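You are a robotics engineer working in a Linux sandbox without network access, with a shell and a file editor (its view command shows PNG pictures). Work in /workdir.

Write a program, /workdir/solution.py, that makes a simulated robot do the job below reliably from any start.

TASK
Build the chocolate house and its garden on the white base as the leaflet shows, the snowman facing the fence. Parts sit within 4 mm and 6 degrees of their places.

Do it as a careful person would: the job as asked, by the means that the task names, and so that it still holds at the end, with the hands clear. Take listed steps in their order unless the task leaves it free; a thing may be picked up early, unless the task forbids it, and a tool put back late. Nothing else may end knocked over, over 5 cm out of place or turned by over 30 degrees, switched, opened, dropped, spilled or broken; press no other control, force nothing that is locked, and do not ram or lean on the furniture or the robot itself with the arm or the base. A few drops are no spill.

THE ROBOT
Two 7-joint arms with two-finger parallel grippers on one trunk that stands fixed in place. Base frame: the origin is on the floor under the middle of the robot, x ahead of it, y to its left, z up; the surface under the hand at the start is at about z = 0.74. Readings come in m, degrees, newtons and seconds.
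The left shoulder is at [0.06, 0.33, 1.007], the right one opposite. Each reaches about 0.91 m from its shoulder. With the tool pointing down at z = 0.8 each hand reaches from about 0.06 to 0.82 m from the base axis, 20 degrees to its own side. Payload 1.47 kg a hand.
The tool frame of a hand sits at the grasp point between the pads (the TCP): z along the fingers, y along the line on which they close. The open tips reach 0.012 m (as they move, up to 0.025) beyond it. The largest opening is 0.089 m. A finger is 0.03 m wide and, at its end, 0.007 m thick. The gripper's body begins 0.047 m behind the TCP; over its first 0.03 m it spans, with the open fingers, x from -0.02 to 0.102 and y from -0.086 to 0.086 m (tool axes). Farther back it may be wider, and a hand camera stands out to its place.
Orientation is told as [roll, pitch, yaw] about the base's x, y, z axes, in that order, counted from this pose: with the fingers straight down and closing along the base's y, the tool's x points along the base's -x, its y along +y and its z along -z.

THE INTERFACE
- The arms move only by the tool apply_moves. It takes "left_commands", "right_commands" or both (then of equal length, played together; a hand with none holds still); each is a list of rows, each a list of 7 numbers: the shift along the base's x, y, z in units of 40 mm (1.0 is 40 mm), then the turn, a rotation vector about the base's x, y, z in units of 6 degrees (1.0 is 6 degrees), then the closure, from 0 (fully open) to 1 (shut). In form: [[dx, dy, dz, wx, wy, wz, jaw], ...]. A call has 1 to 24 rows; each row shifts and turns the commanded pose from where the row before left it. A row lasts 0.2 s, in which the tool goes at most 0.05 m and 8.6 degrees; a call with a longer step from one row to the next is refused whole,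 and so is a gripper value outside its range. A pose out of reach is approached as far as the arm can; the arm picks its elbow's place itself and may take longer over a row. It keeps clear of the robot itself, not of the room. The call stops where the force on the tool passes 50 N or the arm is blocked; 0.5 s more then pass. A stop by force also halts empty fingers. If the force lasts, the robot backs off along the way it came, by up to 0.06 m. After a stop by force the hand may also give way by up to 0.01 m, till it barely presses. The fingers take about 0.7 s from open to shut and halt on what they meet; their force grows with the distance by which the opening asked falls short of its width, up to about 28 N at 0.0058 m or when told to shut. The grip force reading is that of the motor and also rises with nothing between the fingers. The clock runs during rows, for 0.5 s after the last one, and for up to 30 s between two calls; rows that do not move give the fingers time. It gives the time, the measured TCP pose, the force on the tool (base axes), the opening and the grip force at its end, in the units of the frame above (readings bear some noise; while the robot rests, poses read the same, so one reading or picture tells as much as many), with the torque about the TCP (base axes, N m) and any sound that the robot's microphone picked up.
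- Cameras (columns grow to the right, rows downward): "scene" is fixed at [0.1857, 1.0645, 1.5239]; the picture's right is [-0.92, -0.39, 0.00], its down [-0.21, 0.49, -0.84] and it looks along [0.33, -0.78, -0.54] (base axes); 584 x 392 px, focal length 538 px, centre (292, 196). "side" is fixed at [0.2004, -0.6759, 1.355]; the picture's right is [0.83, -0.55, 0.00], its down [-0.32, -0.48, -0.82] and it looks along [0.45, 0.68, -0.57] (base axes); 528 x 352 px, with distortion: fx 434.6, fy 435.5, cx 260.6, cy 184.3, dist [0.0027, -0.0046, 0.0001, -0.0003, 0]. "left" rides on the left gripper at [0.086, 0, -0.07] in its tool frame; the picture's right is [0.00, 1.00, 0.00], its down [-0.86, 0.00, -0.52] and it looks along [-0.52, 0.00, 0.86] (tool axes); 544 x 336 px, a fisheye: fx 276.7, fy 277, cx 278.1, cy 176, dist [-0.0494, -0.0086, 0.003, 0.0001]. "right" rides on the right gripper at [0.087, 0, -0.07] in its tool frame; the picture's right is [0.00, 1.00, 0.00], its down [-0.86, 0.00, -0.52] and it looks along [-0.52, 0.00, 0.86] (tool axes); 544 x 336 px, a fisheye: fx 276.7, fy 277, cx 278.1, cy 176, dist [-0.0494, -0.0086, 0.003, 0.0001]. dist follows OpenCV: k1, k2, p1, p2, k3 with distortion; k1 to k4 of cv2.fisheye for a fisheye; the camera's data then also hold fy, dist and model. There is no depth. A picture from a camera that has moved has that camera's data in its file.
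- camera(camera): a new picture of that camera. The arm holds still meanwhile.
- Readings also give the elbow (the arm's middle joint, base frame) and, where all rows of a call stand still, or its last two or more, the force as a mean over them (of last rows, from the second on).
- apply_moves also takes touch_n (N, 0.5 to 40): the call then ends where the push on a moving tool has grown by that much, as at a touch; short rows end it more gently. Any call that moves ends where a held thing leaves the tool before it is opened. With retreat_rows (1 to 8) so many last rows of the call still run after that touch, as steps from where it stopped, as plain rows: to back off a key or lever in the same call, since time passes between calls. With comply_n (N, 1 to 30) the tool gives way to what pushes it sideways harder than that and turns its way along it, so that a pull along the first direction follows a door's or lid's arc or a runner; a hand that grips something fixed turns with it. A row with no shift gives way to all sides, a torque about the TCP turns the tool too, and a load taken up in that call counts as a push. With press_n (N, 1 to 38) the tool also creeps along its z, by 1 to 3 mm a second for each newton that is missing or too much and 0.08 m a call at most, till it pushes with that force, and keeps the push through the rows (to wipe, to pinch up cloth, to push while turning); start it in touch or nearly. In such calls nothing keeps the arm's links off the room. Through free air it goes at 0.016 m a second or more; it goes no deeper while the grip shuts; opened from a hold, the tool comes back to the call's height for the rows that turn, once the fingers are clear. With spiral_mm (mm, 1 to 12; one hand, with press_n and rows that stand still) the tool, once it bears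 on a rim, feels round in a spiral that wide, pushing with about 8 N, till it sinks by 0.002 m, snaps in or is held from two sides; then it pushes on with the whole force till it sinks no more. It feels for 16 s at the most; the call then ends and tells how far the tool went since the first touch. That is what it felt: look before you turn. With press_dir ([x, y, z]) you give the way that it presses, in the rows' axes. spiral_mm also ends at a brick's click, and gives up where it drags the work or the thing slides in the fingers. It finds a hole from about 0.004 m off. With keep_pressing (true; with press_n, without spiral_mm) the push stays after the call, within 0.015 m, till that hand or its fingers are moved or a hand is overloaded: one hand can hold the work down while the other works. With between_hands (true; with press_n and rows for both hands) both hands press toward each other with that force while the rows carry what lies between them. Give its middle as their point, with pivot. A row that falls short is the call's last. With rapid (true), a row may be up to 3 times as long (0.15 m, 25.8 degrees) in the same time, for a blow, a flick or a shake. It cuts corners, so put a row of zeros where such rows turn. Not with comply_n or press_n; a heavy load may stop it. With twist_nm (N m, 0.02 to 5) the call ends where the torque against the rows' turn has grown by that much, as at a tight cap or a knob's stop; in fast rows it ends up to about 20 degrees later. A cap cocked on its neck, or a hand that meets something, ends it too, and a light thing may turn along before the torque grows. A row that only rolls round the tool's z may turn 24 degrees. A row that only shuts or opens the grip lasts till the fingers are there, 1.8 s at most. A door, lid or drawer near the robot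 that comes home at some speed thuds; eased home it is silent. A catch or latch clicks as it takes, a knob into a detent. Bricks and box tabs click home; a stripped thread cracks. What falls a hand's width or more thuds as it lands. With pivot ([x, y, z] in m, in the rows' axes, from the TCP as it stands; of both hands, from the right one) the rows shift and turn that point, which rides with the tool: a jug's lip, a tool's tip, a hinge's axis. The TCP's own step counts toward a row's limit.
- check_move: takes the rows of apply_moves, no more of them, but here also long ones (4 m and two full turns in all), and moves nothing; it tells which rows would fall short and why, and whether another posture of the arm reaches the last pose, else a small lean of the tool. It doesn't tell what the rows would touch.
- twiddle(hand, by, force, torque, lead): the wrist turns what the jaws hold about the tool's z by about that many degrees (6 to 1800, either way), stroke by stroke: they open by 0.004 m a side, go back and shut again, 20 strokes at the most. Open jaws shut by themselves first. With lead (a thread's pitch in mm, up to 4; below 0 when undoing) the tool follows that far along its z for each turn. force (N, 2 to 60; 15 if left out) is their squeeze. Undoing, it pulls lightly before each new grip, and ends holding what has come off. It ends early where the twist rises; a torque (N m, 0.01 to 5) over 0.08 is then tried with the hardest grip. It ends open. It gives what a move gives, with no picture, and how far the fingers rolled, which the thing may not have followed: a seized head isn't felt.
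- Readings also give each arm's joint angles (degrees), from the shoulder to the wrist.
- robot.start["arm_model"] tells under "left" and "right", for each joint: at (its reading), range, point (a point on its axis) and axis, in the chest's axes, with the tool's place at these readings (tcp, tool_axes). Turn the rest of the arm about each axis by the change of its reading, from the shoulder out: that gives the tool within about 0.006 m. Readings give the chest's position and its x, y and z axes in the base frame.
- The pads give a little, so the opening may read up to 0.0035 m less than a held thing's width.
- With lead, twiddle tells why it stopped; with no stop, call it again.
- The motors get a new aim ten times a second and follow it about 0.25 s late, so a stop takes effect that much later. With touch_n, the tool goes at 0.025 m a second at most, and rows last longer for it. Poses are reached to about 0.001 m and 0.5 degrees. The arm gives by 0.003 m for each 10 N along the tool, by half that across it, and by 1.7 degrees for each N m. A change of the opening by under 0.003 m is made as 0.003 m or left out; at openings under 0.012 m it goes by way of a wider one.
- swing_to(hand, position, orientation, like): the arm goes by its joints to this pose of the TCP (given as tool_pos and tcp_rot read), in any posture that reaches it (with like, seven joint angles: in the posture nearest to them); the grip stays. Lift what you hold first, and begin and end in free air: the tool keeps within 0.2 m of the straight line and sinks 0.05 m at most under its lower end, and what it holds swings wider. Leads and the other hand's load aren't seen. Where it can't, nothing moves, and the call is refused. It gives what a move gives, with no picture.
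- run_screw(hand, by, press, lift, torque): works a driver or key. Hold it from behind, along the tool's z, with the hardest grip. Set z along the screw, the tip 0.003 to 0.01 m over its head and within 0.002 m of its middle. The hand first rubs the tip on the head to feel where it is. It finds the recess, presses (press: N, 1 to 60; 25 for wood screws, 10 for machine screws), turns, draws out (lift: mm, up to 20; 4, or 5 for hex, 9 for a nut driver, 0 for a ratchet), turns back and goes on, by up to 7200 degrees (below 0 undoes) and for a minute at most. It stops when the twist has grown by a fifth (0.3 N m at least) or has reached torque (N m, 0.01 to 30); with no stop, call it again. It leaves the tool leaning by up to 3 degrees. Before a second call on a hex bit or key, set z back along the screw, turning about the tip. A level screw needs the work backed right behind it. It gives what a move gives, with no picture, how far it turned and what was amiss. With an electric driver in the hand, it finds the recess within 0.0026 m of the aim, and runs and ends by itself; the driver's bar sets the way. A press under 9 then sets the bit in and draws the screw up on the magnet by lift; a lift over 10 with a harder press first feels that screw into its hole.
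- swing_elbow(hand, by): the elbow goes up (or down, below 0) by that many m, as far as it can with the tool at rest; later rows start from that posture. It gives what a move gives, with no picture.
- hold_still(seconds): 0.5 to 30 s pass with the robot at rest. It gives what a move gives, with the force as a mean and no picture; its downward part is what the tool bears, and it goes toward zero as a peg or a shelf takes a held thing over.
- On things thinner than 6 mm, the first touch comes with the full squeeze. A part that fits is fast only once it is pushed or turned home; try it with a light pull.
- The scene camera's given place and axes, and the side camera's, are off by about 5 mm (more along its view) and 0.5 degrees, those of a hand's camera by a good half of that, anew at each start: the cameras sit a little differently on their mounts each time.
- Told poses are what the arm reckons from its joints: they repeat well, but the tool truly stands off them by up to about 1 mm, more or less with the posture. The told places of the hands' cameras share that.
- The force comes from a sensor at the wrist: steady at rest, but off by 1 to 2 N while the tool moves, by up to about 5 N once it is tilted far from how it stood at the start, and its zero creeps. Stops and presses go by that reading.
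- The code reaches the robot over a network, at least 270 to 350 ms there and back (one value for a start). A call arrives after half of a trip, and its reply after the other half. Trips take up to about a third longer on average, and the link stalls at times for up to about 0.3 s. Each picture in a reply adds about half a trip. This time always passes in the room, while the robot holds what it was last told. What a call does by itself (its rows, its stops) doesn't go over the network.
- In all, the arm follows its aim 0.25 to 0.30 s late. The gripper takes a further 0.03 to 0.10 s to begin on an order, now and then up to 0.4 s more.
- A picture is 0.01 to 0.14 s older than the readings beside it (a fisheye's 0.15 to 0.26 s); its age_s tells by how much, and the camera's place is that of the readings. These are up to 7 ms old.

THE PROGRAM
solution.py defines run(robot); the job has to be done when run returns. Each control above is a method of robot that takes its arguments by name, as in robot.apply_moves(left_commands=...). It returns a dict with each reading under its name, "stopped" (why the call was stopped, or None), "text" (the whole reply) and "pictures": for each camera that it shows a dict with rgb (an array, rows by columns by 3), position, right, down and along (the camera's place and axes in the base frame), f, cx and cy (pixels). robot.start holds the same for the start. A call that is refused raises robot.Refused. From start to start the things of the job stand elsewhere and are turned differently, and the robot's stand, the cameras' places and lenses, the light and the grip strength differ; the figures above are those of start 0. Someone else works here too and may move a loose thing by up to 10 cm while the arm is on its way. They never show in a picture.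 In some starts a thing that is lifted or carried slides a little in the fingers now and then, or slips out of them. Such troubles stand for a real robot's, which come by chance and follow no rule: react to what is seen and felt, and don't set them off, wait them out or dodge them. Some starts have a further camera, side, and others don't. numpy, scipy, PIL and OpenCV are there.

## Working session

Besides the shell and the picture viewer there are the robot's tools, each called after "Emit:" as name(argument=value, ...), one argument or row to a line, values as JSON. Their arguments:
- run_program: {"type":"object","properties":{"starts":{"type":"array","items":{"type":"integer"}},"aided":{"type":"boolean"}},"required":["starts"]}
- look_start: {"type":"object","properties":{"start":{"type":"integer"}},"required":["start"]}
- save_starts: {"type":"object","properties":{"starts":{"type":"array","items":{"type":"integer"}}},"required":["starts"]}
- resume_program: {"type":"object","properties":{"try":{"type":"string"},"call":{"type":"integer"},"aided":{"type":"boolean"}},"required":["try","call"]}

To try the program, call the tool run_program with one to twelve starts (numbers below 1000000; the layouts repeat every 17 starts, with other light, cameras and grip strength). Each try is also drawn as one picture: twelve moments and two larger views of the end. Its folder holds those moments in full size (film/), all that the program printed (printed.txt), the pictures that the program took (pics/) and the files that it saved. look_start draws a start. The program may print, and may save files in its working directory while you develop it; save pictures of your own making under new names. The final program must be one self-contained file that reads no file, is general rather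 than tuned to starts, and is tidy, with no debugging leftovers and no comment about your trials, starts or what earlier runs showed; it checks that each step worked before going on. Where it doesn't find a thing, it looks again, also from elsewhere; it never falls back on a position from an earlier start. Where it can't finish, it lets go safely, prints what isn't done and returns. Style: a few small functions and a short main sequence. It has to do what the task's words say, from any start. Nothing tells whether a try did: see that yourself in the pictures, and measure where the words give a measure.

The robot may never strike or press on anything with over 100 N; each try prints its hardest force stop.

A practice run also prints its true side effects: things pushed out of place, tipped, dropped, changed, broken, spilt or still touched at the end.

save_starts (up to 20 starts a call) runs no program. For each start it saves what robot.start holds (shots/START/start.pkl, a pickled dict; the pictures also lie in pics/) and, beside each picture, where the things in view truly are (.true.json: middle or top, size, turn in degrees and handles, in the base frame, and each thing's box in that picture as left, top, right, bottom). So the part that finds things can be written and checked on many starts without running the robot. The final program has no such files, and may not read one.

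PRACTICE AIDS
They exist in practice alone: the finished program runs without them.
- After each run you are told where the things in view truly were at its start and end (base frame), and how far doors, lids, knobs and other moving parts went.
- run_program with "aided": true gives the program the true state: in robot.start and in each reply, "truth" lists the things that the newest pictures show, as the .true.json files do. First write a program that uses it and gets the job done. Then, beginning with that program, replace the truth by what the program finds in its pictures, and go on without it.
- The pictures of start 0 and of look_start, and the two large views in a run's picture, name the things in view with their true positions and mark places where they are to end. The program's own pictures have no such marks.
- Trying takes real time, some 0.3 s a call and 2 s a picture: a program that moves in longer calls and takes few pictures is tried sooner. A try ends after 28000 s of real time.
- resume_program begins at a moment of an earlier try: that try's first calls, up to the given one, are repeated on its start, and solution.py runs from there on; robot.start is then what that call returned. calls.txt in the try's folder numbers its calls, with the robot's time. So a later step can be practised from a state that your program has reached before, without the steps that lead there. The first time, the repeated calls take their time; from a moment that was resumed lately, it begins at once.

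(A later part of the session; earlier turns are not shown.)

```bash
cd /workdir; cat src/f_scene.py src/g_plan.py
```

```text
# ---------------------------------------------------------------- the table and what is on it

Guess = collections.namedtuple("Guess", "merit share pose upright views")
LOOKING_OPENING = 21.0
CLEAR, PRESENT = 0.55, 0.42


class Scene:
    """Both arms, and what is known of the things on the table."""

    def __init__(self, robot):
        self.arms = [Arm(robot, side) for side in ("left", "right")]
        self.table, self.back = 740.0, 650.0
        self.base = Thing("base", BASE, shift(0, 0, self.table + BOARD))
        self.things = [self.base]

    def explore(self):
        """Find the base, calibrate the cameras on it and then find all the rest."""
        self.find(self.base, [arm.look() for arm in self.arms], clear=0.3)
        views = []
        for arm in self.free_arms(self.base.middle):
            self.use(arm)
            arm.opening = LOOKING_OPENING
            if not views:
                self.table = feel_height(arm, self.base) - BOARD
                self.base.pose[2, 3] = self.table + BOARD
            views += calibrate(arm, self.base) + self.survey(arm)
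        rack, tray = (Thing(*board, shift(0, 0, self.table + BOARD)) for board in (("rack", RACK), ("tray", TRAY)))
        for board, load in ((rack, ON_RACK), (tray, ON_TRAY)):
            self.things += [board] + [Part(kind, shift(x, y, -SOCKET), board) for kind, x, y in load]
            self.find(board, views)
        self.things.append(Part(WAFERS, shift(0, -77.3, 0), tray))
        for kind in (ROOFS, ROOFS, BODIES, HEADS):
            self.things.append(Part(kind, shift(0, 0, self.table)))
            self.find(self.things[-1], views)

    def parts(self, kind):
        return [thing for thing in self.things if thing.shape is kind.shape]

    def load(self, thing):
        """The parts that stand on the rack or the tray."""
        return [] if thing is self.base else [part for part in self.things if part.carrier is thing]

    def bounds(self):
        """The table, and the space behind the farthest thing, where the leaflet stands."""
        return [Thing("table", BEYOND, shift(0, 0, self.table)),
                Thing("leaflet", BEYOND, shift(self.back + 15, 0, self.table) @ turn("y", -75))]

    def free_arms(self, place):
        return sorted([arm for arm in self.arms if not arm.part], key=lambda arm: norm(arm.chain.shoulder - place))

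    def use(self, arm):
        for other in self.arms:
            if other is not arm:
                other.park()

    def survey(self, arm, further=0.0):
        """Pictures of an arm's half of the table."""
        self.use(arm)
        views = []
        for x, y, yaw, lean in ((480, 280, 180, -12), (610, 130, 180, -10), (590, 330, 0, -35), (510, 60, -25, -25)):
            arm.travel(arm.aloft(tool_pose((x + further, y * arm.sign, TRAVEL_HEIGHT), (yaw + further / 2) * arm.sign, lean)))
            views.append(arm.look())
        return views

    def look_at(self, arm, place, yaws):
        """A close view of a place, with the camera on about one of these sides."""
        above = np.r_[place[:2], self.table + 155]
        inward = unit((arm.chain.shoulder - above) * (1, 1, 0))
        options = np.array(list(itertools.product(yaws, (0, -30, 30, -80, 80), (0, -20, 15), (0, 40, 80, 130), (0, 50))))
        poses = np.array([tool_pose(above + back * inward + (0, 0, up), yaw + off, lean) for yaw, off, lean, back, up in options])
        sight = inv(poses @ arm.mount) @ np.r_[place[:2], min(place[2], above[2] - 80), 1]
        across, down = np.degrees(np.arctan2(sight[:, :2].T, sight[:, 2]))
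        costs = abs(options) @ (0, 1 / 40, 1 / 40, 1 / 80, 1 / 50) + (across / 35) ** 4 + ((down + 10) / 15) ** 4
        costs += 3 * arm.chain.solve(poses)[1] ** 4
        self.use(arm)
        arm.travel(next((pose for pose in poses[np.argsort(costs)[:60]]
                         if crowding([pose], arm.opening, self.things + self.bounds()) < 0.1), arm.aloft(poses[costs.argmin()])))
        return arm.look()

    def look_round(self, place):
        """Close views of a place from three sides."""
        arm = self.free_arms(place)[0]
        arm.opening = LOOKING_OPENING
        return [self.look_at(arm, place, [bearing(place - arm.chain.shoulder) + yaw]) for yaw in (-60, 60, 180)]

    def find(self, thing, views, fallen=False, clear=CLEAR):
        """Find a thing anywhere on the table. Till it is clear, look closer at the best guess, or from elsewhere."""
        visited, last = [], (thing.pose, thing.upright)
        for attempt in range(9):
            guesses = sorted(self.guesses(thing, views, fallen), key=lambda guess: -guess.merit)
            if guesses and guesses[0].share > clear:
                return self.adopt(thing, guesses[0])
            thing.pose, thing.upright = last
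            places = [carry(guess.pose, thing.shape.middle) for guess in guesses]
            places = [place for place in places if all(norm(place - other) > 50 for other in visited)]
            if places and attempt % 3 < 2:
                visited.append(places[0])
                views = views[-16:] + self.look_round(places[0])
            else:
                views = [view for arm in self.free_arms(thing.middle) for view in self.survey(arm, (0, 40, -50)[attempt // 3])]
        raise Trouble(f"the {thing.name} is nowhere to be seen")

    def guesses(self, thing, views, fallen):
        """Where a thing may be: where it last was or where its colours show, fitted to its outline."""
        traced = self.load(thing) or [thing]
        known = [other for other in self.things if other is not thing and other not in traced
                 and (other.carrier is not thing)]
        starts = [(thing.pose, 0.3, thing.upright)]
        level = shift(0, 0, self.table + BOARD * (not isinstance(thing, Part)))
        for upright in (True, False)[:1 + fallen]:
            thing.pose, thing.upright = level, upright
            flip = shift(*thing.shape.middle) @ turn("z" if upright else "y", 180) @ shift(*-thing.shape.middle)
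            flips = [np.eye(4)] if upright and isinstance(thing, Part) else [np.eye(4), flip]
            starts += [(pose @ spin, score, upright) for pose, score in likely_poses(thing, traced, views, known, self.table)
                       for spin in flips]
        least = max(0.08, 0.5 * max(score for _, score, _ in starts[1:]))
        for number, (thing.pose, score, thing.upright) in enumerate(starts):
            if score > least or not number:
                others = self.things
                best = sorted(views, key=lambda view: -len(view.outline(traced[-1], others)[0])
                              / norm(view.camera[:3, 3] - thing.middle) ** 2)[:3]
                share = fit(thing, best, others, thing.spans(12), traced)
                if share > 0.2 and all(thing.distance(other) > -5 for other in known if other.shape not in (BASE, RACK, TRAY)):
                    yield Guess(score * share ** 2, share, thing.pose, thing.upright, best)

    def adopt(self, thing, guess):
        thing.pose, thing.upright = guess.pose, guess.upright
        if isinstance(thing, Part) and thing.kind.face:
            thing.kind.face(thing, guess.views, self.things)
        self.back = max(self.back, carry(thing.pose, thing.shape.points)[:, 0].max())

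    def find_again(self, thing):
        """Find a thing that has been moved, or has fallen. If it stood on a board, that may have been moved."""
        views = self.look_round(thing.middle)
        if thing.carrier:
            with contextlib.suppress(Trouble):
                self.find(thing.carrier, views)
                return self.measure(thing, self.look_round(thing.middle), 2)
            thing.put_on(None)
        self.find(thing, views, fallen=isinstance(thing, Part))

    def measure(self, thing, views, doubt):
        """Fit a thing, and the board under it, to close views."""
        root = thing.carrier or thing
        before, traced = (root.pose, thing.local), self.load(root) or [root]
        fit(root, views, self.things, root.spans(doubt), traced)
        share = fit(root, views, self.things, root.spans(1).clip((1, 1, 1, 0, 0, 0)), traced)
        if thing is not root:
            share = fit(thing, views, self.things, thing.spans(1) * (1, 1, 1, 2, 2, 2))
        if share < PRESENT:
            root.pose, thing.local = before
            raise Lost(thing)


# ---------------------------------------------------------------- choosing a hand and a hold

Move = collections.namedtuple("Move", "cost part arm hold start_turn carrier seat final")
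NO_MOVE = Move(np.inf, *[None] * 7)


def crowding(tools, opening, obstacles):
    """A cost for the hand coming near things at these poses; infinite if it would run into one."""
    hands = [Thing("hand", hand_shape(opening), tool) for tool in tools]
    cost = 0.0
    for thing in obstacles:
        if thing.shape is BEYOND or norm(thing.middle[:2] - tools[0][:2, 3]) < 300:
            room = min(hand.distance(thing) for hand in hands)
            if room < -0.5:
                return np.inf
            cost += max(0.0, 1 - room / 10) ** 2 + 3 * max(0.0, 0.8 - room)
    return cost


def efforts(arm, tools):
    """How hard it is for an arm to work at each of an array of tool poses, and to rise from there."""
    costs = np.full(tools.shape[:-2], np.inf)
    steep = tools[..., 2, 2] < -0.35
    if steep.any():
        strain, lifted = (arm.chain.solve(shift(0, 0, rise) @ tools[steep])[1] for rise in (0, 60))
        strain = np.maximum(strain, lifted)
        costs[steep] = np.where(strain < 0.95, 2 * strain ** 2 + 1.5 * (1 + tools[steep][:, 2, 2]), np.inf)
    return costs


def roomiest(tools, costs, opening, obstacles, limit):
    """The lowest cost under a limit among some tool poses, with crowding on the way in counted, and its number."""
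    best = limit, None
    for index in np.argsort(costs):
        if costs[index] < best[0]:
            way = [tools[index], tools[index] @ shift(0, 0, -35), shift(0, 0, 60) @ tools[index]]
            best = min(best, (costs[index] + crowding(way, opening, obstacles), index), key=lambda option: option[0])
    return best


def best_move(scene, part, start, carrier, seat, final=True):
    """The easiest way to bring a part to a seat, on its carrier or else the table; start is None for a held part."""
    kind, obstacles = part.kind, [thing for thing in scene.things if thing is not part] + scene.bounds()
    goal = carrier.pose @ seat if carrier else seat
    options = []
    for arm in [arm for arm in scene.arms if start is not None or arm.part is part]:
        holds = kind.holds if start is not None else [arm.hold]
        ends = np.array([[goal @ spin @ hold.pose for spin in kind.turns] for hold in holds])
        starts = np.array([[start @ spin @ hold.pose for spin in kind.turns] for hold in holds]) if start is not None else ends
        first = efforts(arm, starts) if start is not None else np.zeros((1, 1))
        second = efforts(arm, ends) + 0.15 * (1 + ends[..., :3, 0] @ unit(scene.base.middle - goal[:3, 3]))
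        second += np.array([[hold.effort + part.setbacks[arm, hold, final]] for hold in holds])
        options += zip(first.min(1) + second.min(1), itertools.repeat(arm), holds, starts, first, ends, second)
    best = NO_MOVE
    for least, arm, hold, starts, first, ends, second in sorted(options, key=lambda option: option[0]):
        if least < best.cost:
            placing, end = roomiest(ends, second, hold.release, obstacles, best.cost - first.min())
            if end is not None:
                taking, begin = (0, 0) if start is None else roomiest(starts, first, hold.opening, obstacles, best.cost - placing)
                if begin is not None:
                    best = Move(taking + placing, part, arm, hold, kind.turns[begin], carrier, seat @ kind.turns[end], final)
    return best


def rests(scene, part, seat):
    """Places where a part may wait to be taken anew: vacant slots of its own size, and clear patches of the table."""
    slots = [other for other in [*vacant(scene, part.kind), *part.kind.rests] if other is not seat and part.kind is not ROOFS]
    spots = [shift(x, y, scene.table) for x in range(340, 661, 40) for y in range(-300, 301, 40)]
    others = np.concatenate([carry(thing.pose, thing.shape.points[::5]) for thing in scene.things if thing is not part])
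    room = np.array([min(120, norm(others[:, :2] - spot[:2, 3], axis=1).min()) - 0.1 * norm(spot[:2, 3] - (470, 0))
                     - 1000 * any(thing.distance(part.at(spot)) < 15 for thing in scene.things[:1]) for spot in spots])
    return ([(scene.base, slot) for slot in slots]
            + [(None, spots[index] @ turn("z", yaw)) for index in spread_out(np.array(spots)[:, :3, 3] / 4, room, 3, 1)
               for yaw in range(0, 360 // len(part.kind.turns), 45)])


def vacant(scene, kind):
    return [seat for seat in kind.seats if not any(part.seat is seat for part in scene.parts(kind))]


def plan(scene, part, seat):
    """The next move for a part: straight to its seat, or to a rest from which it can be taken there."""
    start = None if any(arm.part is part for arm in scene.arms) else part.pose
    best = best_move(scene, part, start, scene.base, seat)
    if best.cost > 4:
        for carrier, rest in rests(scene, part, seat):
            first = best_move(scene, part, start, carrier, rest, final=False)
            detour = first.cost + (2 if carrier or part.kind is ROOFS else 3)
            if detour < best.cost:
                second = best_move(scene, part, carrier.pose @ first.seat if carrier else first.seat, scene.base, seat)
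                best = min(best, first._replace(cost=detour + second.cost), key=lambda move: move.cost)
    if best.cost == np.inf:
        raise Trouble(f"no hand can bring the {part.name} to its place")
    return best


def choose(scene, kind):
    """The vacant seat that is hardest to fill, and the spare part that suits it best."""
    spare = [part for part in scene.parts(kind) if part.seat is None]
    options = [min(((best_move(scene, part, part.pose, scene.base, seat).cost, part, seat) for part in spare),
                   key=lambda option: option[0]) for seat in vacant(scene, kind)]
    return max(options, key=lambda option: option[0])[1:]
```

```bash
cd /workdir; cat src/h_job.py; cat dev/hook.py dev/tools.py dev/limit.py dev/build.sh; ls runs | tail -30; free -m; nproc
```

```text
# ---------------------------------------------------------------- taking a part

def grasp(move):
    return move.part.pose @ move.start_turn @ move.hold.pose


def approach(scene, move):
    """Bring the hand before a part and measure it from two sides; tell whether it lies as the move assumes."""
    arm, part, planned = move.arm, move.part, move.part.pose

    def as_planned(views):
        faced = not part.kind.face or part.kind.face(part, views, scene.things) or not move.final
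        return faced and norm(gap(planned, part.pose)) < 15

    sides = bearing(-planned[:3, 1]) + np.array([-30, 30]) if part.kind is HEADS else bearing(grasp(move)[:3, 0]) + np.array([-90, 90])
    arm.opening = move.hold.opening
    aside = scene.look_at(arm, part.middle, sides)
    scene.measure(part, [aside], 12 if part.upright else 3)
    if not as_planned([aside]):
        return False
    arm.travel(grasp(move) @ shift(0, 0, -45))
    ahead = arm.look()
    if part.upright:
        scene.measure(part, [ahead], 4)
    scene.measure(part, [ahead, aside], 2)
    return as_planned([ahead, aside])


def pick(scene, move):
    """Take a part and lift it clear."""
    arm, part, hold, tool = move.arm, move.part, move.hold, grasp(move)
    if arm.line(tool, stride=10, touch_n=7):
        arm.line(arm.pose @ shift(0, 0, -1.2))
    reached = norm(gap(arm.pose, tool)) < 3.5
    if reached:
        arm.grip(hold.width - min(0.6, 0.5 * sum(part.setbacks.values())) if part.kind.soft else 0)
    if not (reached and (arm.grips(hold.width) or part.kind.soft)):
        arm.grip(hold.opening)
        arm.line(arm.pose @ shift(0, 0, -45), stride=10)
        raise Trouble(f"the {part.name} wasn't caught")
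    arm.look()
    arm.part, arm.hold, part.carrier = part, hold, Thing("pads", None, np.eye(4), arm)
    part.local = twist(untwist(inv(arm.pose) @ tool) * (1, 0, 1, 0, 1, 0)) @ inv(hold.pose)
    arm.line(shift(0, 0, 14) @ arm.pose, stride=5)
    arm.line(shift(0, 0, 100) @ arm.pose)
    check_hold(scene, arm, arm.look())


def check_hold(scene, arm, view):
    """See that the part is still in the hand, and how it lies there."""
    part = arm.part
    if part.kind in (BODIES, HEADS, ROOFS):
        fit(part, [view], scene.things, (0, 0, 8, 0, 0, 0))
    share = fit(part.carrier, [view], scene.things, (0, 0.5, 0, 0.2, 0, 0.2) if part.upright else (2, 1, 2, 1, 3, 1), [part])
    if part.kind.soft:
        held = face_wafer(part, [view], scene.things) if part.kind is WAFERS else share > PRESENT
    else:
        held = abs(arm.width - arm.hold.width) < 3 or arm.grips(arm.hold.width)
    if not held:
        raise Lost(arm.forget())


# ---------------------------------------------------------------- setting it in its place

HOVER = 20.0


def seat_pose(move):
    return move.carrier.pose @ move.seat if move.carrier else move.seat


def tool_for(move, place):
    """Where the tool must be for the held part to stand at a place in its seat's frame."""
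    return seat_pose(move) @ shift(*place) @ inv(move.part.pose) @ move.arm.pose


def offset(move):
    """Where the part is, seen from its seat."""
    return untwist(inv(seat_pose(move)) @ move.part.pose)


def sight(scene, move, doubt):
    """Look at the held part and the base together."""
    view = move.arm.look()
    check_hold(scene, move.arm, view)
    if move.carrier:
        scene.measure(move.carrier, [view], doubt)


def aim(scene, move, place):
    """Bring the held part exactly to a place over its seat."""
    for _ in range(3):
        sight(scene, move, 4)
        error = offset(move) - np.r_[place, 0, 0, 0]
        move.arm.nudge(tool_for(move, place))
        if norm(error[:2]) < 1.5 and norm(error[3:]) < 1.2:
            return


def lower(scene, move, feel_round):
    """Lower the held part till it bears, feeling round for the opening if asked; tell whether it went in."""
    arm, part, kind, down = move.arm, move.part, move.part.kind, -seat_pose(move)[:3, 2]
    arm.line(shift(*down * (offset(move)[2] + 1)) @ arm.pose, stride=1.5, touch_n=4 if kind.soft else 7)
    if kind in (BODIES, HEADS):
        check_hold(scene, arm, arm.look())
    if offset(move)[2] > kind.depth + 1.5:
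        part.pose = shift(*down * (offset(move)[2] - kind.depth)) @ part.pose
    if feel_round and offset(move)[2] > kind.depth - 2.5:
        arm.play([np.zeros(6)] * 2, press_n=10, spiral_mm=3, press_dir=down.tolist())
    return offset(move)[2] < kind.depth - 2.5 or not move.carrier


def set_in(scene, move):
    """Put the held part into its seat; where it meets the rim, try again a little to the side."""
    arm, kind = move.arm, move.part.kind
    slide = kind.slide * move.final
    for attempt in range(7):
        aside = carry(turn("z", 137 * attempt), np.array([0.7 * (attempt > 1), 0, 0]))
        aim(scene, move, aside + (-slide, 0, HOVER))
        if lower(scene, move, attempt > 2 and not kind.soft and not slide):
            if slide:
                height = offset(move)[2] + 0.7
                arm.line(tool_for(move, (-slide, 0, height)), tool_for(move, (-0.5, 0, height)), stride=1, touch_n=5)
            return
        arm.line(shift(*seat_pose(move)[:3, 2] * (HOVER - offset(move)[2])) @ arm.pose, stride=5)
    raise Trouble(f"the {kind.name} would not go in")


def place(scene, move):
    """Carry the held part to its seat, set it in, let go and see that it stays."""
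    arm, part, kind = move.arm, move.part, move.part.kind
    rise = scene.base.pose[:3, :3] @ kind.slant * max(35, scene.table + 105 - seat_pose(move)[2, 3])
    over = (-kind.slide * move.final, 0, HOVER)
    scene.use(arm)
    arm.travel(shift(*rise) @ tool_for(move, over))
    sight(scene, move, 12)
    arm.line(shift(*rise) @ tool_for(move, over), tool_for(move, over), stride=10, touch_n=7)
    set_in(scene, move)
    arm.forget()
    arm.grip(move.hold.release)
    part.carrier, part.local, part.upright = move.carrier, move.seat, True
    arm.line(arm.pose @ shift(0, 0, -45), stride=10)
    if fit(part, [arm.look()], scene.things, part.spans(3)) < PRESENT:
        raise Lost(part)


def sits(scene, part, seat):
    """Whether a part has been let go in its seat."""
    errors = [untwist(inv(scene.base.pose @ seat @ spin) @ part.pose) for spin in part.kind.turns]
    telling = part.shape.telling | (part.kind is HEADS)
    return (not any(arm.part is part for arm in scene.arms)
            and any(norm(error[:3]) < 3.5 and norm(error[3:] * telling) < 5 for error in errors))


# ---------------------------------------------------------------- the job

def build(scene, kind):
    """Fill one vacant seat with a part of this kind."""
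    part, seat = choose(scene, kind)
    for _ in range(24):
        if sits(scene, part, seat):
            part.put_on(scene.base)
            part.seat = seat
            return
        move = plan(scene, part, seat)
        try:
            if move.arm.part:
                place(scene, move)
            elif approach(scene, move):
                pick(scene, move)
        except Lost as lost:
            part.setbacks[move.arm, move.hold, move.final] += 0.3
            scene.find_again(lost.thing)
        except Trouble:
            part.setbacks[move.arm, move.hold, move.final] += 5 if move.arm.part else 1
    raise Trouble(f"the {part.name} would not go into its place")


def withdraw(scene):
    """Set down whatever is still held, and take both hands away."""
    for arm in sorted(scene.arms, key=lambda arm: arm.pose[2, 3]):
        for carrier, rest in rests(scene, arm.part, None) if arm.part else []:
            move = best_move(scene, arm.part, None, carrier, rest, final=False) if arm.part else NO_MOVE
            with contextlib.suppress(Trouble):
                if move.arm:
                    place(scene, move)
        with contextlib.suppress(Trouble):
            arm.park()


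def run(robot):
    scene = Scene(robot)
    try:
        scene.explore()
        for kind in LEAFLET:
            while vacant(scene, kind):
                build(scene, kind)
    except Trouble as trouble:
        print(f"Stopped: {trouble}. Not in place:", ", ".join(kind.name for kind in LEAFLET for _ in vacant(scene, kind)))
    withdraw(scene)


# ======== dev hook
import pickle as _pk, time as _time, traceback as _tb
np.set_printoptions(precision=2, suppress=True, linewidth=200)
NOTES=[]; LOG=[]; STATES={}; _views=[]; _t0=_time.time(); _CLOCK=[0]; _ROB=[None]
_SH={id(v):k for k,v in list(globals().items()) if isinstance(v,Shape)}
_KN={id(v):k for k,v in list(globals().items()) if isinstance(v,Kind)}
def _th(t): return (t.name,_SH.get(id(t.shape)),None if t.pose is None else t.pose.copy())
_logf=open('log.txt','w')
def dbg(*a): print('%.0f'%_CLOCK[0],*a,file=_logf,flush=True)
class _Rob:
    def __init__(s,r): s._r=r; s.start=r.start; s.Refused=r.Refused; s.last=r.start; s.n=0; s.npic=0
    def __getattr__(s,n):
        f=getattr(s._r,n)
        def g(**k):
            try: r=f(**k)
            except s.Refused as e: dbg('   refused',n,str(e)[:200]); raise
            s.n+=1
            if n=='camera': s.pic=r; s.npic+=1
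            elif 'time_s' in r:
                s.last=r; _CLOCK[0]=r['time_s']
                ex=[l for l in r['text'].split('\n') if l and not l.startswith(('left_','right_','chest','time_s','left joints','right joints','truth','stops so far'))]
                if ex: dbg('   call',s.n,n,{a:b for a,b in k.items() if 'commands' not in a and a!='press_dir'},' | '.join(ex).replace('the force on the tool changed by as much as was asked; the commanded pose now lies on the row\'s line, as far along as the tool got','TOUCH')[:300])
            return r
        return g
_look=Arm.look
def _look2(self,*a,**k):
    v=_look(self,*a,**k); r=self.robot.pic; p=r['pictures'][self.side]
    v.idx=len(_views); v.truth=r.get('truth'); v.call=self.robot.n
    _views.append(dict(png=cv2.imencode('.png',p['rgb'])[1],pic={k:x for k,x in p.items() if k!='rgb'},camera=v.camera.copy(),tool=v.hand.pose.copy(),width=self.width,side=self.side,truth=v.truth,call=v.call,t=_CLOCK[0]))
    return v
Arm.look=_look2
_fit=fit
def fit(thing,views,others,spans,traced=None,**k):
    things=traced or [thing]; p0=thing.pose; before=[_th(t) for t in things]; sh=_fit(thing,views,others,spans,traced,**k)
    LOG.append(dict(before=before,after=[_th(t) for t in things],views=[v.idx for v in views],others=[_th(t) for t in others if t not in things],spans=spans,frame=p0,share=sh))
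    dbg('   fit#%d'%(len(LOG)-1),thing.name,len(things),'v',[v.idx for v in views],'share %.2f'%sh,untwist(inv(p0)@thing.pose))
    return sh
_TN={'gable':'gable wall','side wall':'side wall','door':'door slab','tree':'fir tree','fence':'fence panel','roof':'roof slab','candy stick':'candy stick',"snowman's body":'snowman body','wafer':'wafer roll','base':'snow base'}
def _tr(part,truth):
    ts=[t for t in truth or [] if t['name']==_TN.get(part.name)]
    if not ts: return None
    t=min(ts,key=lambda t:norm(np.array(t['centre'])*1e3-part.middle))
    return '%s tilt %s dyaw %.1f'%(((np.array(t['centre'])*1e3-part.middle)@part.pose[:3,:3]).round(1),t['tilt'],(t['yaw']-bearing(part.pose[:3,0])+90)%180-90)
def _wrap(owner,name,after,before=None):
    f=owner[name] if isinstance(owner,dict) else getattr(owner,name)
    def g(*a,**k):
        t0=_time.process_time()
        if before: before(*a)
        try: r=f(*a,**k)
        except Trouble as e:
            if not getattr(e,'told',0): e.told=1; dbg('TROUBLE in',name,e); NOTES.append('<%d %s: %s>'%(_CLOCK[0],name,str(e).replace('is not where it was','lost')[4:]))
            raise
        if after: after(r,_time.process_time()-t0,*a)
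        return r
    if isinstance(owner,dict): owner[name]=g
    else: setattr(owner,name,g)
def _state(sc):
    return dict(table=sc.table,back=sc.back,mounts=[(a.mount,a.told_mount,a.opening) for a in sc.arms],
      things=[(t.name,_KN[id(t.kind)] if isinstance(t,Part) else None,_SH[id(t.shape)],t.local if t.carrier in sc.things else t.pose,sc.things.index(t.carrier) if t.carrier in sc.things else None,t.upright,
               next((i for i,s in enumerate(t.kind.seats) if s is t.seat),None) if isinstance(t,Part) else None) for t in sc.things])
def _restore(sc,st):
    G=globals(); sc.table,sc.back=st['table'],st['back']; sc.things=[]
    for a,(m,t,o) in zip(sc.arms,st['mounts']): a.mount,a.told_mount,a.opening=m,t,o
    for n,k,sh,loc,c,up,seat in st['things']:
        t=Part(G[k],loc) if k else Thing(n,G[sh],loc); t.upright=up; sc.things.append(t)
        if seat is not None: t.seat=t.kind.seats[seat]
    for t,row in zip(sc.things,st['things']): t.carrier=None if row[4] is None else sc.things[row[4]]
    sc.base=sc.things[0]
def _save(sc,label): STATES[_ROB[0].n]=(label,_state(sc))
_G=globals(); _tries=[0]
_wrap(_G,'build',lambda r,dt,sc,k:dbg('DONE',k.name),lambda sc,k:(_save(sc,k.name),dbg('BUILD',k.name,'after call',_ROB[0].n)))
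_wrap(_G,'plan',lambda m,dt,sc,p,s:dbg('plan',p.name,m.arm.side,'cost %.2f hold %d'%(m.cost,p.kind.holds.index(m.hold)),'final' if m.final else 'rest '+('slot' if m.carrier else 'table'),'held' if m.arm.part else '','%.1fs'%dt))
_wrap(_G,'approach',lambda r,dt,sc,m:dbg('approach',r,'truth',_tr(m.part,_views[-1]['truth'])))
_wrap(_G,'pick',None)
_wrap(Arm,'grips',lambda r,dt,a,w:dbg('  grips',r,'%.1f mm %.1f N'%(a.width,_ROB[0].last[a.side+'_grip_force'])))
_wrap(_G,'check_hold',lambda r,dt,sc,a,v:dbg('  truth-held',_tr(a.part,v.truth),'w %.1f sq %.1f'%(a.width,_ROB[0].last[a.side+'_grip_force'])))
_wrap(_G,'aim',lambda r,dt,sc,m,p:dbg('aimed',offset(m)))
def _low(r,dt,sc,m,f): _tries[0]+=1; dbg('lowered',r,offset(m),np.array(_ROB[0].last[m.arm.side+'_wrist_force']))
_wrap(_G,'lower',_low)
def _set(r,dt,sc,m): NOTES.append('%s%s%s%d'%('' if m.final else '*',m.part.name[-4:],m.arm.side[0].upper(),_tries[0])); dbg('set',offset(m))
_wrap(_G,'set_in',_set,lambda *a:_tries.__setitem__(0,0))
_wrap(_G,'place',lambda r,dt,sc,m:dbg('placed',offset(m),'truth',_tr(m.part,_views[-1]['truth'])))
_wrap(_G,'feel_height',lambda r,dt,*a:dbg('felt %.2f'%r))
_wrap(_G,'calibrate',lambda r,dt,a,b:dbg('calibrated',a.side,untwist(inv(a.told_mount)@a.mount),untwist(b.pose)))
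_wrap(Scene,'find',lambda r,dt,sc,t,v,*a:dbg('found',t.name,untwist(t.pose),'upright' if t.upright else 'FALLEN','%.1fs'%dt,'truth',_tr(t,sum([x['truth'] or [] for x in _views[-3:]],[]))),lambda sc,t,v,*a:(dbg('find',t.name,'views',[x.idx for x in v]),LOG.append(dict(find=sc.things.index(t),state=_state(sc),views=[x.idx for x in v],share=0,after=[],before=[],others=[]))))
_wrap(Scene,'look_round',None,lambda sc,p:(dbg('look round',p),NOTES.append('o')))
_run=run
def run(robot):
    R=_ROB[0]=_Rob(robot)
    try: (globals().get('experiment') or _run)(R)
    except Exception: print(_tb.format_exc()[-600:])
    print(' '.join(NOTES)); print('calls',R.n,'pics',R.npic,'sim %.0f real %.0f'%(_CLOCK[0],_time.time()-_t0))
    _pk.dump(dict(views=_views,fits=LOG,states=STATES),open('rec.pkl','wb'))
import sys; sys.path.insert(0,'/workdir/dev')
from core import *
import pickle, glob, json, time
np.set_printoptions(precision=2, suppress=True, linewidth=170)
def load(run,n): return pickle.load(open(glob.glob(f'/workdir/runs/{run}*/{n}.pkl')[0],'rb'))
MOUNT0=shift(86.4,0,-70.1)@turn('y',-31.1)@turn('z',90)
CORR0={'left':twist([0.67,1.7,1.47,-.05,.04,-.01]),'right':twist([2.8,4.4,-5.1,-.16,-.28,-.22])}
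def toolof(r,side):
    T=shift(*1000*np.array(r[side+'_tool_pos'])); T[:3,:3]=Rotation.from_euler('xyz',r[side+'_tcp_rot'],degrees=True).as_matrix(); return T@DOWN
def oldview(run,n):
    d=load(run,n); cam=told_camera(d['pic']); tool=cam@inv(MOUNT0)
    if run=='003': side='left' if n[0] in 'bk' else 'right'; d['reply'][side+'_gripper_width']=.089
    else: side=min(('left','right'),key=lambda s:norm(toolof(d['reply'],s)[:3,3]-tool[:3,3]))
    v=View(d['pic'],cam@CORR0[side],Thing('hand',hand_shape(round(d['reply'][side+'_gripper_width']*1000)),tool)); v.d=d; v.side=side
    return v
def draw(v,things,others=(),scale=3,crop=None,pad=12,label=''):
    im=cv2.resize(np.clip(v.rgb[:,:,::-1],0,255).astype(np.uint8),None,fx=scale,fy=scale,interpolation=cv2.INTER_CUBIC); al=[]
    for t in things:
        p,n=v.outline(t,list(others)); uv=(v.pixels(p)+.5)*scale-.5; al.append(uv)
        for u in uv: cv2.circle(im,(int(round(u[0])),int(round(u[1]))),1,(255,255,0),-1)
    if crop:
        al=np.concatenate(al)
        c=(al.min(0)+al.max(0))/2 if len(al) else np.array([272,168])*scale
        im=cv2.getRectSubPix(im,crop,(float(round(c[0])),float(round(c[1]))))
    im=np.ascontiguousarray(im[::-1,::-1]); cv2.putText(im,label,(3,16),0,.55,(0,255,255),2)
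    return im
def mont(ims,cols,out='m1'):
    ims=list(ims)
    while len(ims)%cols: ims.append(ims[0]*0)
    cv2.imwrite(f'/workdir/v/{out}.png',np.vstack([np.hstack(ims[i:i+cols]) for i in range(0,len(ims),cols)]))
import core
class Rec:
    def __init__(s,run):
        s.dir=sorted(glob.glob(f'/workdir/runs/{run}*'),key=len)[0]; d=pickle.load(open(s.dir+'/rec.pkl','rb')); s.V,s.F=d['views'],d['fits']; s.d=d
    def view(s,i):
        r=s.V[i]; v=View(dict(r['pic'],rgb=cv2.imdecode(r['png'],1)),r['camera'],Thing('hand',hand_shape(round(r['width'])),r['tool'])); v.r=r; return v
    def things(s,l): return [Thing(n,getattr(core,k),p) for n,k,p in l if k and p is not None]
    def fit(s,i,when='after'):
        f=s.F[i]; return s.things(f[when]),[s.view(k) for k in f['views']],s.things(f['others']),f['spans'],f['frame']
    def draw(s,i,scale=2,crop=None,when='after',k=-1):
        t,v,o,_,_=s.fit(i,when); return draw(v[k],t,o+t,scale,crop,label=f'#{i} {s.F[i]["share"]:.2f}')
import resource
def rss(): return resource.getrusage(resource.RUSAGE_SELF).ru_maxrss//1024
class _R0:
    def __init__(s,k=0): s.start=pickle.load(open(f'/workdir/shots/{k}/start.pkl','rb'))
def scene_of(st,k=0):
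    sc=Scene(_R0(k)); G=vars(core); sc.table,sc.back=st['table'],st['back']; sc.things=[]
    for a,(m,t,o) in zip(sc.arms,st['mounts']): a.mount,a.told_mount,a.opening=m,t,o
    for n,k,sh,loc,c,up,seat in st['things']:
        t=Part(G[k],loc) if k else Thing(n,G[sh],loc); t.upright=up; sc.things.append(t)
        if seat is not None: t.seat=t.kind.seats[seat]
    for t,row in zip(sc.things,st['things']): t.carrier=None if row[4] is None else sc.things[row[4]]
    sc.base=sc.things[0]; return sc


_p=plan
def plan(*a):
    if _CLOCK[0]>1700: raise Trouble('out of time')
    return _p(*a)
#!/bin/bash
# usage: build.sh [extra files]
cd /workdir; cat src/*.py "$@" > solution.py; cat src/*.py > dev/core.py; python3 -m py_compile solution.py && wc -l solution.py
012_start2
013_start0
013_start1
013_start13
013_start3
013_start4
013_start9
014_start3
014_start4
014_start9
015_start0
015_start3
015_start4
015_start9
016_start0
016_start2
016_start4
016_start6
017_start1
017_start10
017_start11
017_start12
017_start14
017_start15
017_start16
017_start2
017_start5
017_start6
017_start7
017_start8
               total        used        free      shared  buff/cache   available
Mem:            3984         315        3388          13         506        3669
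Swap:              0           0           0
2
```

View /workdir/start0/pics/000_scene.png

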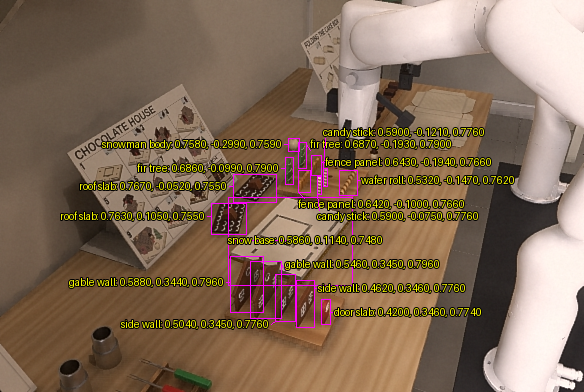

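```bash
cd /workdir; ls runs/017_start5 runs/017_start5/film; cat dev/t_mem.py; cat dev/py; cat runs/017_start5/printed.txt | head -20; du -sh runs; df -h /workdir | tail -1
```

```text
runs/017_start5:
calls.txt
film
film.png
log.txt
pics
printed.txt
rec.pkl
solution.py

runs/017_start5/film:
00_0s.png
01_36s.png
02_78s.png
03_114s.png
04_198s.png
05_272s.png
06_383s.png
07_533s.png
08_732s.png
09_861s.png
10_1009s.png
11_1145s.png
from tools import *
print('import',rss()); R=Rec('017_start5'); print('rec',rss())
fs=[f for f in R.F if 'find' in f][1:7]; views=[R.view(i) for i in fs[0]['views']]; print('views',rss())
for f in fs:
    sc=scene_of(f['state']); t=sc.things[f['find']]; t0=time.process_time()
    g=sorted(sc.guesses(t,views,False),key=lambda g:-g.merit); print(t.name,rss(),'%.1fs'%(time.process_time()-t0),untwist(g[0].pose),'%.2f %.2f'%g[0][:2],len(g))
#!/bin/bash
PYTHONPATH=$PYTHONPATH:/workdir/dev exec python3 "$@"
ableL1 ableL1 wallL1 wallL1 doorL1 *roofL1 roofR1 roofL1 aferL1 treeR1 treeR1 bodyL1 headR1 tickR1 tickR1 enceR1 enceR2
calls 526 pics 144 sim 1145 real 1990
1.8G	runs
/dev/vda        252G  3.3G   78G   5% /
```

```bash
cd /workdir; for s in 5 6 10 12 14 15 16; do echo "== $s: $(head -1 runs/017_start$s/printed.txt | cut -c1-50)"; awk '/ plan /{p=$3" "$4} /truth-held/{ s=$0; sub(/.*truth-held /,"",s); split(s,a,"]"); gsub(/\[/,"",a[1]); n=split(a[1],v," "); if (v[3]<-2.2 && p!=lp) {print $1,p,s; lp=p} }' runs/017_start$s/log.txt | cut -c1-110; grep -h "left the tool" runs/017_start$s/log.txt | cut -c1-220; done
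```

```text
== 5: ableL1 ableL1 wallL1 wallL1 doorL1 *roofL1 roofR1 
469 roof left [ 0.8  0.2 -2.9] tilt 0 dyaw -0.2 w 23.7 sq 27.8
830 snowman's body [ 0.2  0.  -2.4] tilt 1 dyaw 15.5 w 33.6 sq 0.3
== 6: Stopped: no hand can bring the fence to its place.
318 side wall [ 0.2 -0.  -5.1] tilt 0 dyaw -0.2 w 6.7 sq 21.3
1063    call 496 swing_to {'hand': 'right', 'position': [0.45923289495893893, -0.10577721871122844, 1.0], 'orientation': [-0.0006381868550976359, 0.03549985315802973, -151.96508223399394], 'like': [29.3358338772467, -3.4
== 10: o ableL1 ableL2 wallL1 wallL1 doorL1 roofL1 <575 a
378 side wall [-0.5 -0.6 -3.3] tilt 0 dyaw -0.1 w 6.8 sq 27.8
1188 fence right [ 0.2 -0.6 -4.9] tilt 1 dyaw -0.5 w 6.8 sq 28.1
== 12: ableL2 <403 set_in: gable would not go in> *ableL1
262 gable left [  0.4   0.  -13.6] tilt 0 dyaw 0.2 w 6.8 sq 24.5
560 side wall [-0.3  0.7 -6.3] tilt 0 dyaw 0.1 w 6.8 sq 25.1
616 door left [-0.5  0.1 -2.8] tilt 0 dyaw -0.2 w 27.6 sq 24.8
1298 fence right [-1.8 -0.5 -7.8] tilt 3 dyaw -0.3 w 6.8 sq 25.0
== 14: ableL1 ableL1 wallL1 wallL2 doorL1 <473 approach: 
== 15: Stopped: no hand can bring the wafer to its place.
== 16: Stopped: no hand can bring the candy stick to its 
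619 roof left [  0.3   0.3 -14.2] tilt 0 dyaw -0.6 w 23.7 sq 28.2
258    call 108 apply_moves {} heard: thud | stopped in row 6 (left hand): the held thing left the tool; the commanded pose is now the measured one
1164    call 546 apply_moves {'touch_n': 7} stopped in row 5 (right hand): the held thing left the tool; the commanded pose is now the measured one
1165    call 547 apply_moves {} stopped in row 3 (right hand): the held thing left the tool; the commanded pose is now the measured one
```

```bash
cd /workdir; grep -n -B14 -A3 "left the tool" runs/017_start6/log.txt | cut -c1-170 | tail -40; grep -l "left the tool" runs/*/log.txt
```

```text
568-1038    fit#336 tray 1 v [131] share 0.69 [-0.58  6.4   0.    0.    0.   -0.13]
569-1038    fit#337 tray 1 v [131] share 0.72 [-0.09  0.   -0.12  0.    0.   -0.01]
570-1038    fit#338 fence 1 v [131] share 0.69 [ 0.03 -0.03  0.    0.    0.   -0.01]
571-1047    fit#339 tray 1 v [132] share 0.55 [-1.08 -1.2   0.    0.    0.    1.83]
572-1047    fit#340 tray 1 v [132] share 0.55 [-0.09 -0.04 -0.14  0.    0.    0.05]
573-1047    fit#341 fence 1 v [132] share 0.55 [-0.02  0.    0.    0.    0.    0.02]
574-1047    fit#342 tray 1 v [132, 131] share 0.56 [ 1.1   0.38  0.    0.    0.   -1.03]
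575-1047    fit#343 tray 1 v [132, 131] share 0.58 [ 0.31  0.1   0.11  0.    0.   -0.09]
576-1047    fit#344 fence 1 v [132, 131] share 0.61 [ 0.13  0.01  0.    0.    0.   -0.09]
577-1047 approach True truth [-1.  -4.2  0.8] tilt 0 dyaw -0.4
578-1054   grips True 6.7 mm 20.9 N
579-1058    fit#345 pads 1 v [134] share 0.61 [-0.   -0.03  0.   -0.   -0.    0.02]
580-1058   truth-held [-1.3  0.7  0.7] tilt 1 dyaw 0.3 w 6.7 sq 20.5
581-1058 plan fence right cost 0.46 hold 0 final held 0.1s
582:1063    call 496 swing_to {'hand': 'right', 'position': [0.45923289495893893, -0.10577721871122844, 1.0], 'orientation': [-0.0006381868550976359, 0.03549985315802973,
583-1063 TROUBLE in place the fence is not where it was
584-1063 look round [ 502.06 -145.21  970.9 ]
585-1084 find fence views [135, 136, 137]
runs/013_start13/log.txt
runs/013_start3/log.txt
runs/013_start4/log.txt
runs/015_start0/log.txt
runs/016_start0/log.txt
runs/016_start2/log.txt
runs/016_start4/log.txt
runs/016_start6/log.txt
runs/017_start16/log.txt
runs/017_start6/log.txt
```

```bash
cd /workdir; for r in 013_start13 013_start3 013_start4 015_start0 016_start0 016_start2 016_start4 016_start6 017_start16 017_start6; do echo "== $r"; awk '/ plan /{p=$3" "$4" "$5} /grips True/{g=$1} /left the tool/{ print $1, "gripped at",g, p, $4, (index($0,"thud")?"thud":"")}' runs/$r/log.txt; done; sed -n 582p runs/017_start6/log.txt | cut -c330-; grep -n "found fence" runs/017_start6/log.txt
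```

```text
== 013_start13
424 gripped at   apply_moves 
1355 gripped at   apply_moves thud
== 013_start3
635 gripped at   apply_moves 
== 013_start4
877 gripped at   apply_moves 
== 015_start0
547 gripped at 523 wafer left cost apply_moves 
== 016_start0
299 gripped at   apply_moves 
459 gripped at   apply_moves 
567 gripped at   apply_moves 
612 gripped at   apply_moves 
648 gripped at   apply_moves 
== 016_start2
320 gripped at   apply_moves 
444 gripped at   apply_moves 
463 gripped at   apply_moves 
594 gripped at   apply_moves 
637 gripped at   apply_moves 
== 016_start4
262 gripped at   apply_moves 
487 gripped at   apply_moves 
== 016_start6
303 gripped at   apply_moves 
453 gripped at   apply_moves 
== 017_start16
258 gripped at 252 gable left cost apply_moves thud
1164 gripped at 1143 candy stick right apply_moves 
1165 gripped at 1143 candy stick right apply_moves 
== 017_start6
1063 gripped at 1054 fence right cost swing_to thud
d: thud | stopped (right hand): the held thing left the tool; the commanded pose is now the measured one
599:1084 found fence [ 575.97 -149.52  750.17   22.62  132.84  101.1 ] FALLEN 4.3s truth [-0.2 -1.4  1.9] tilt 90 dyaw 0.2
```

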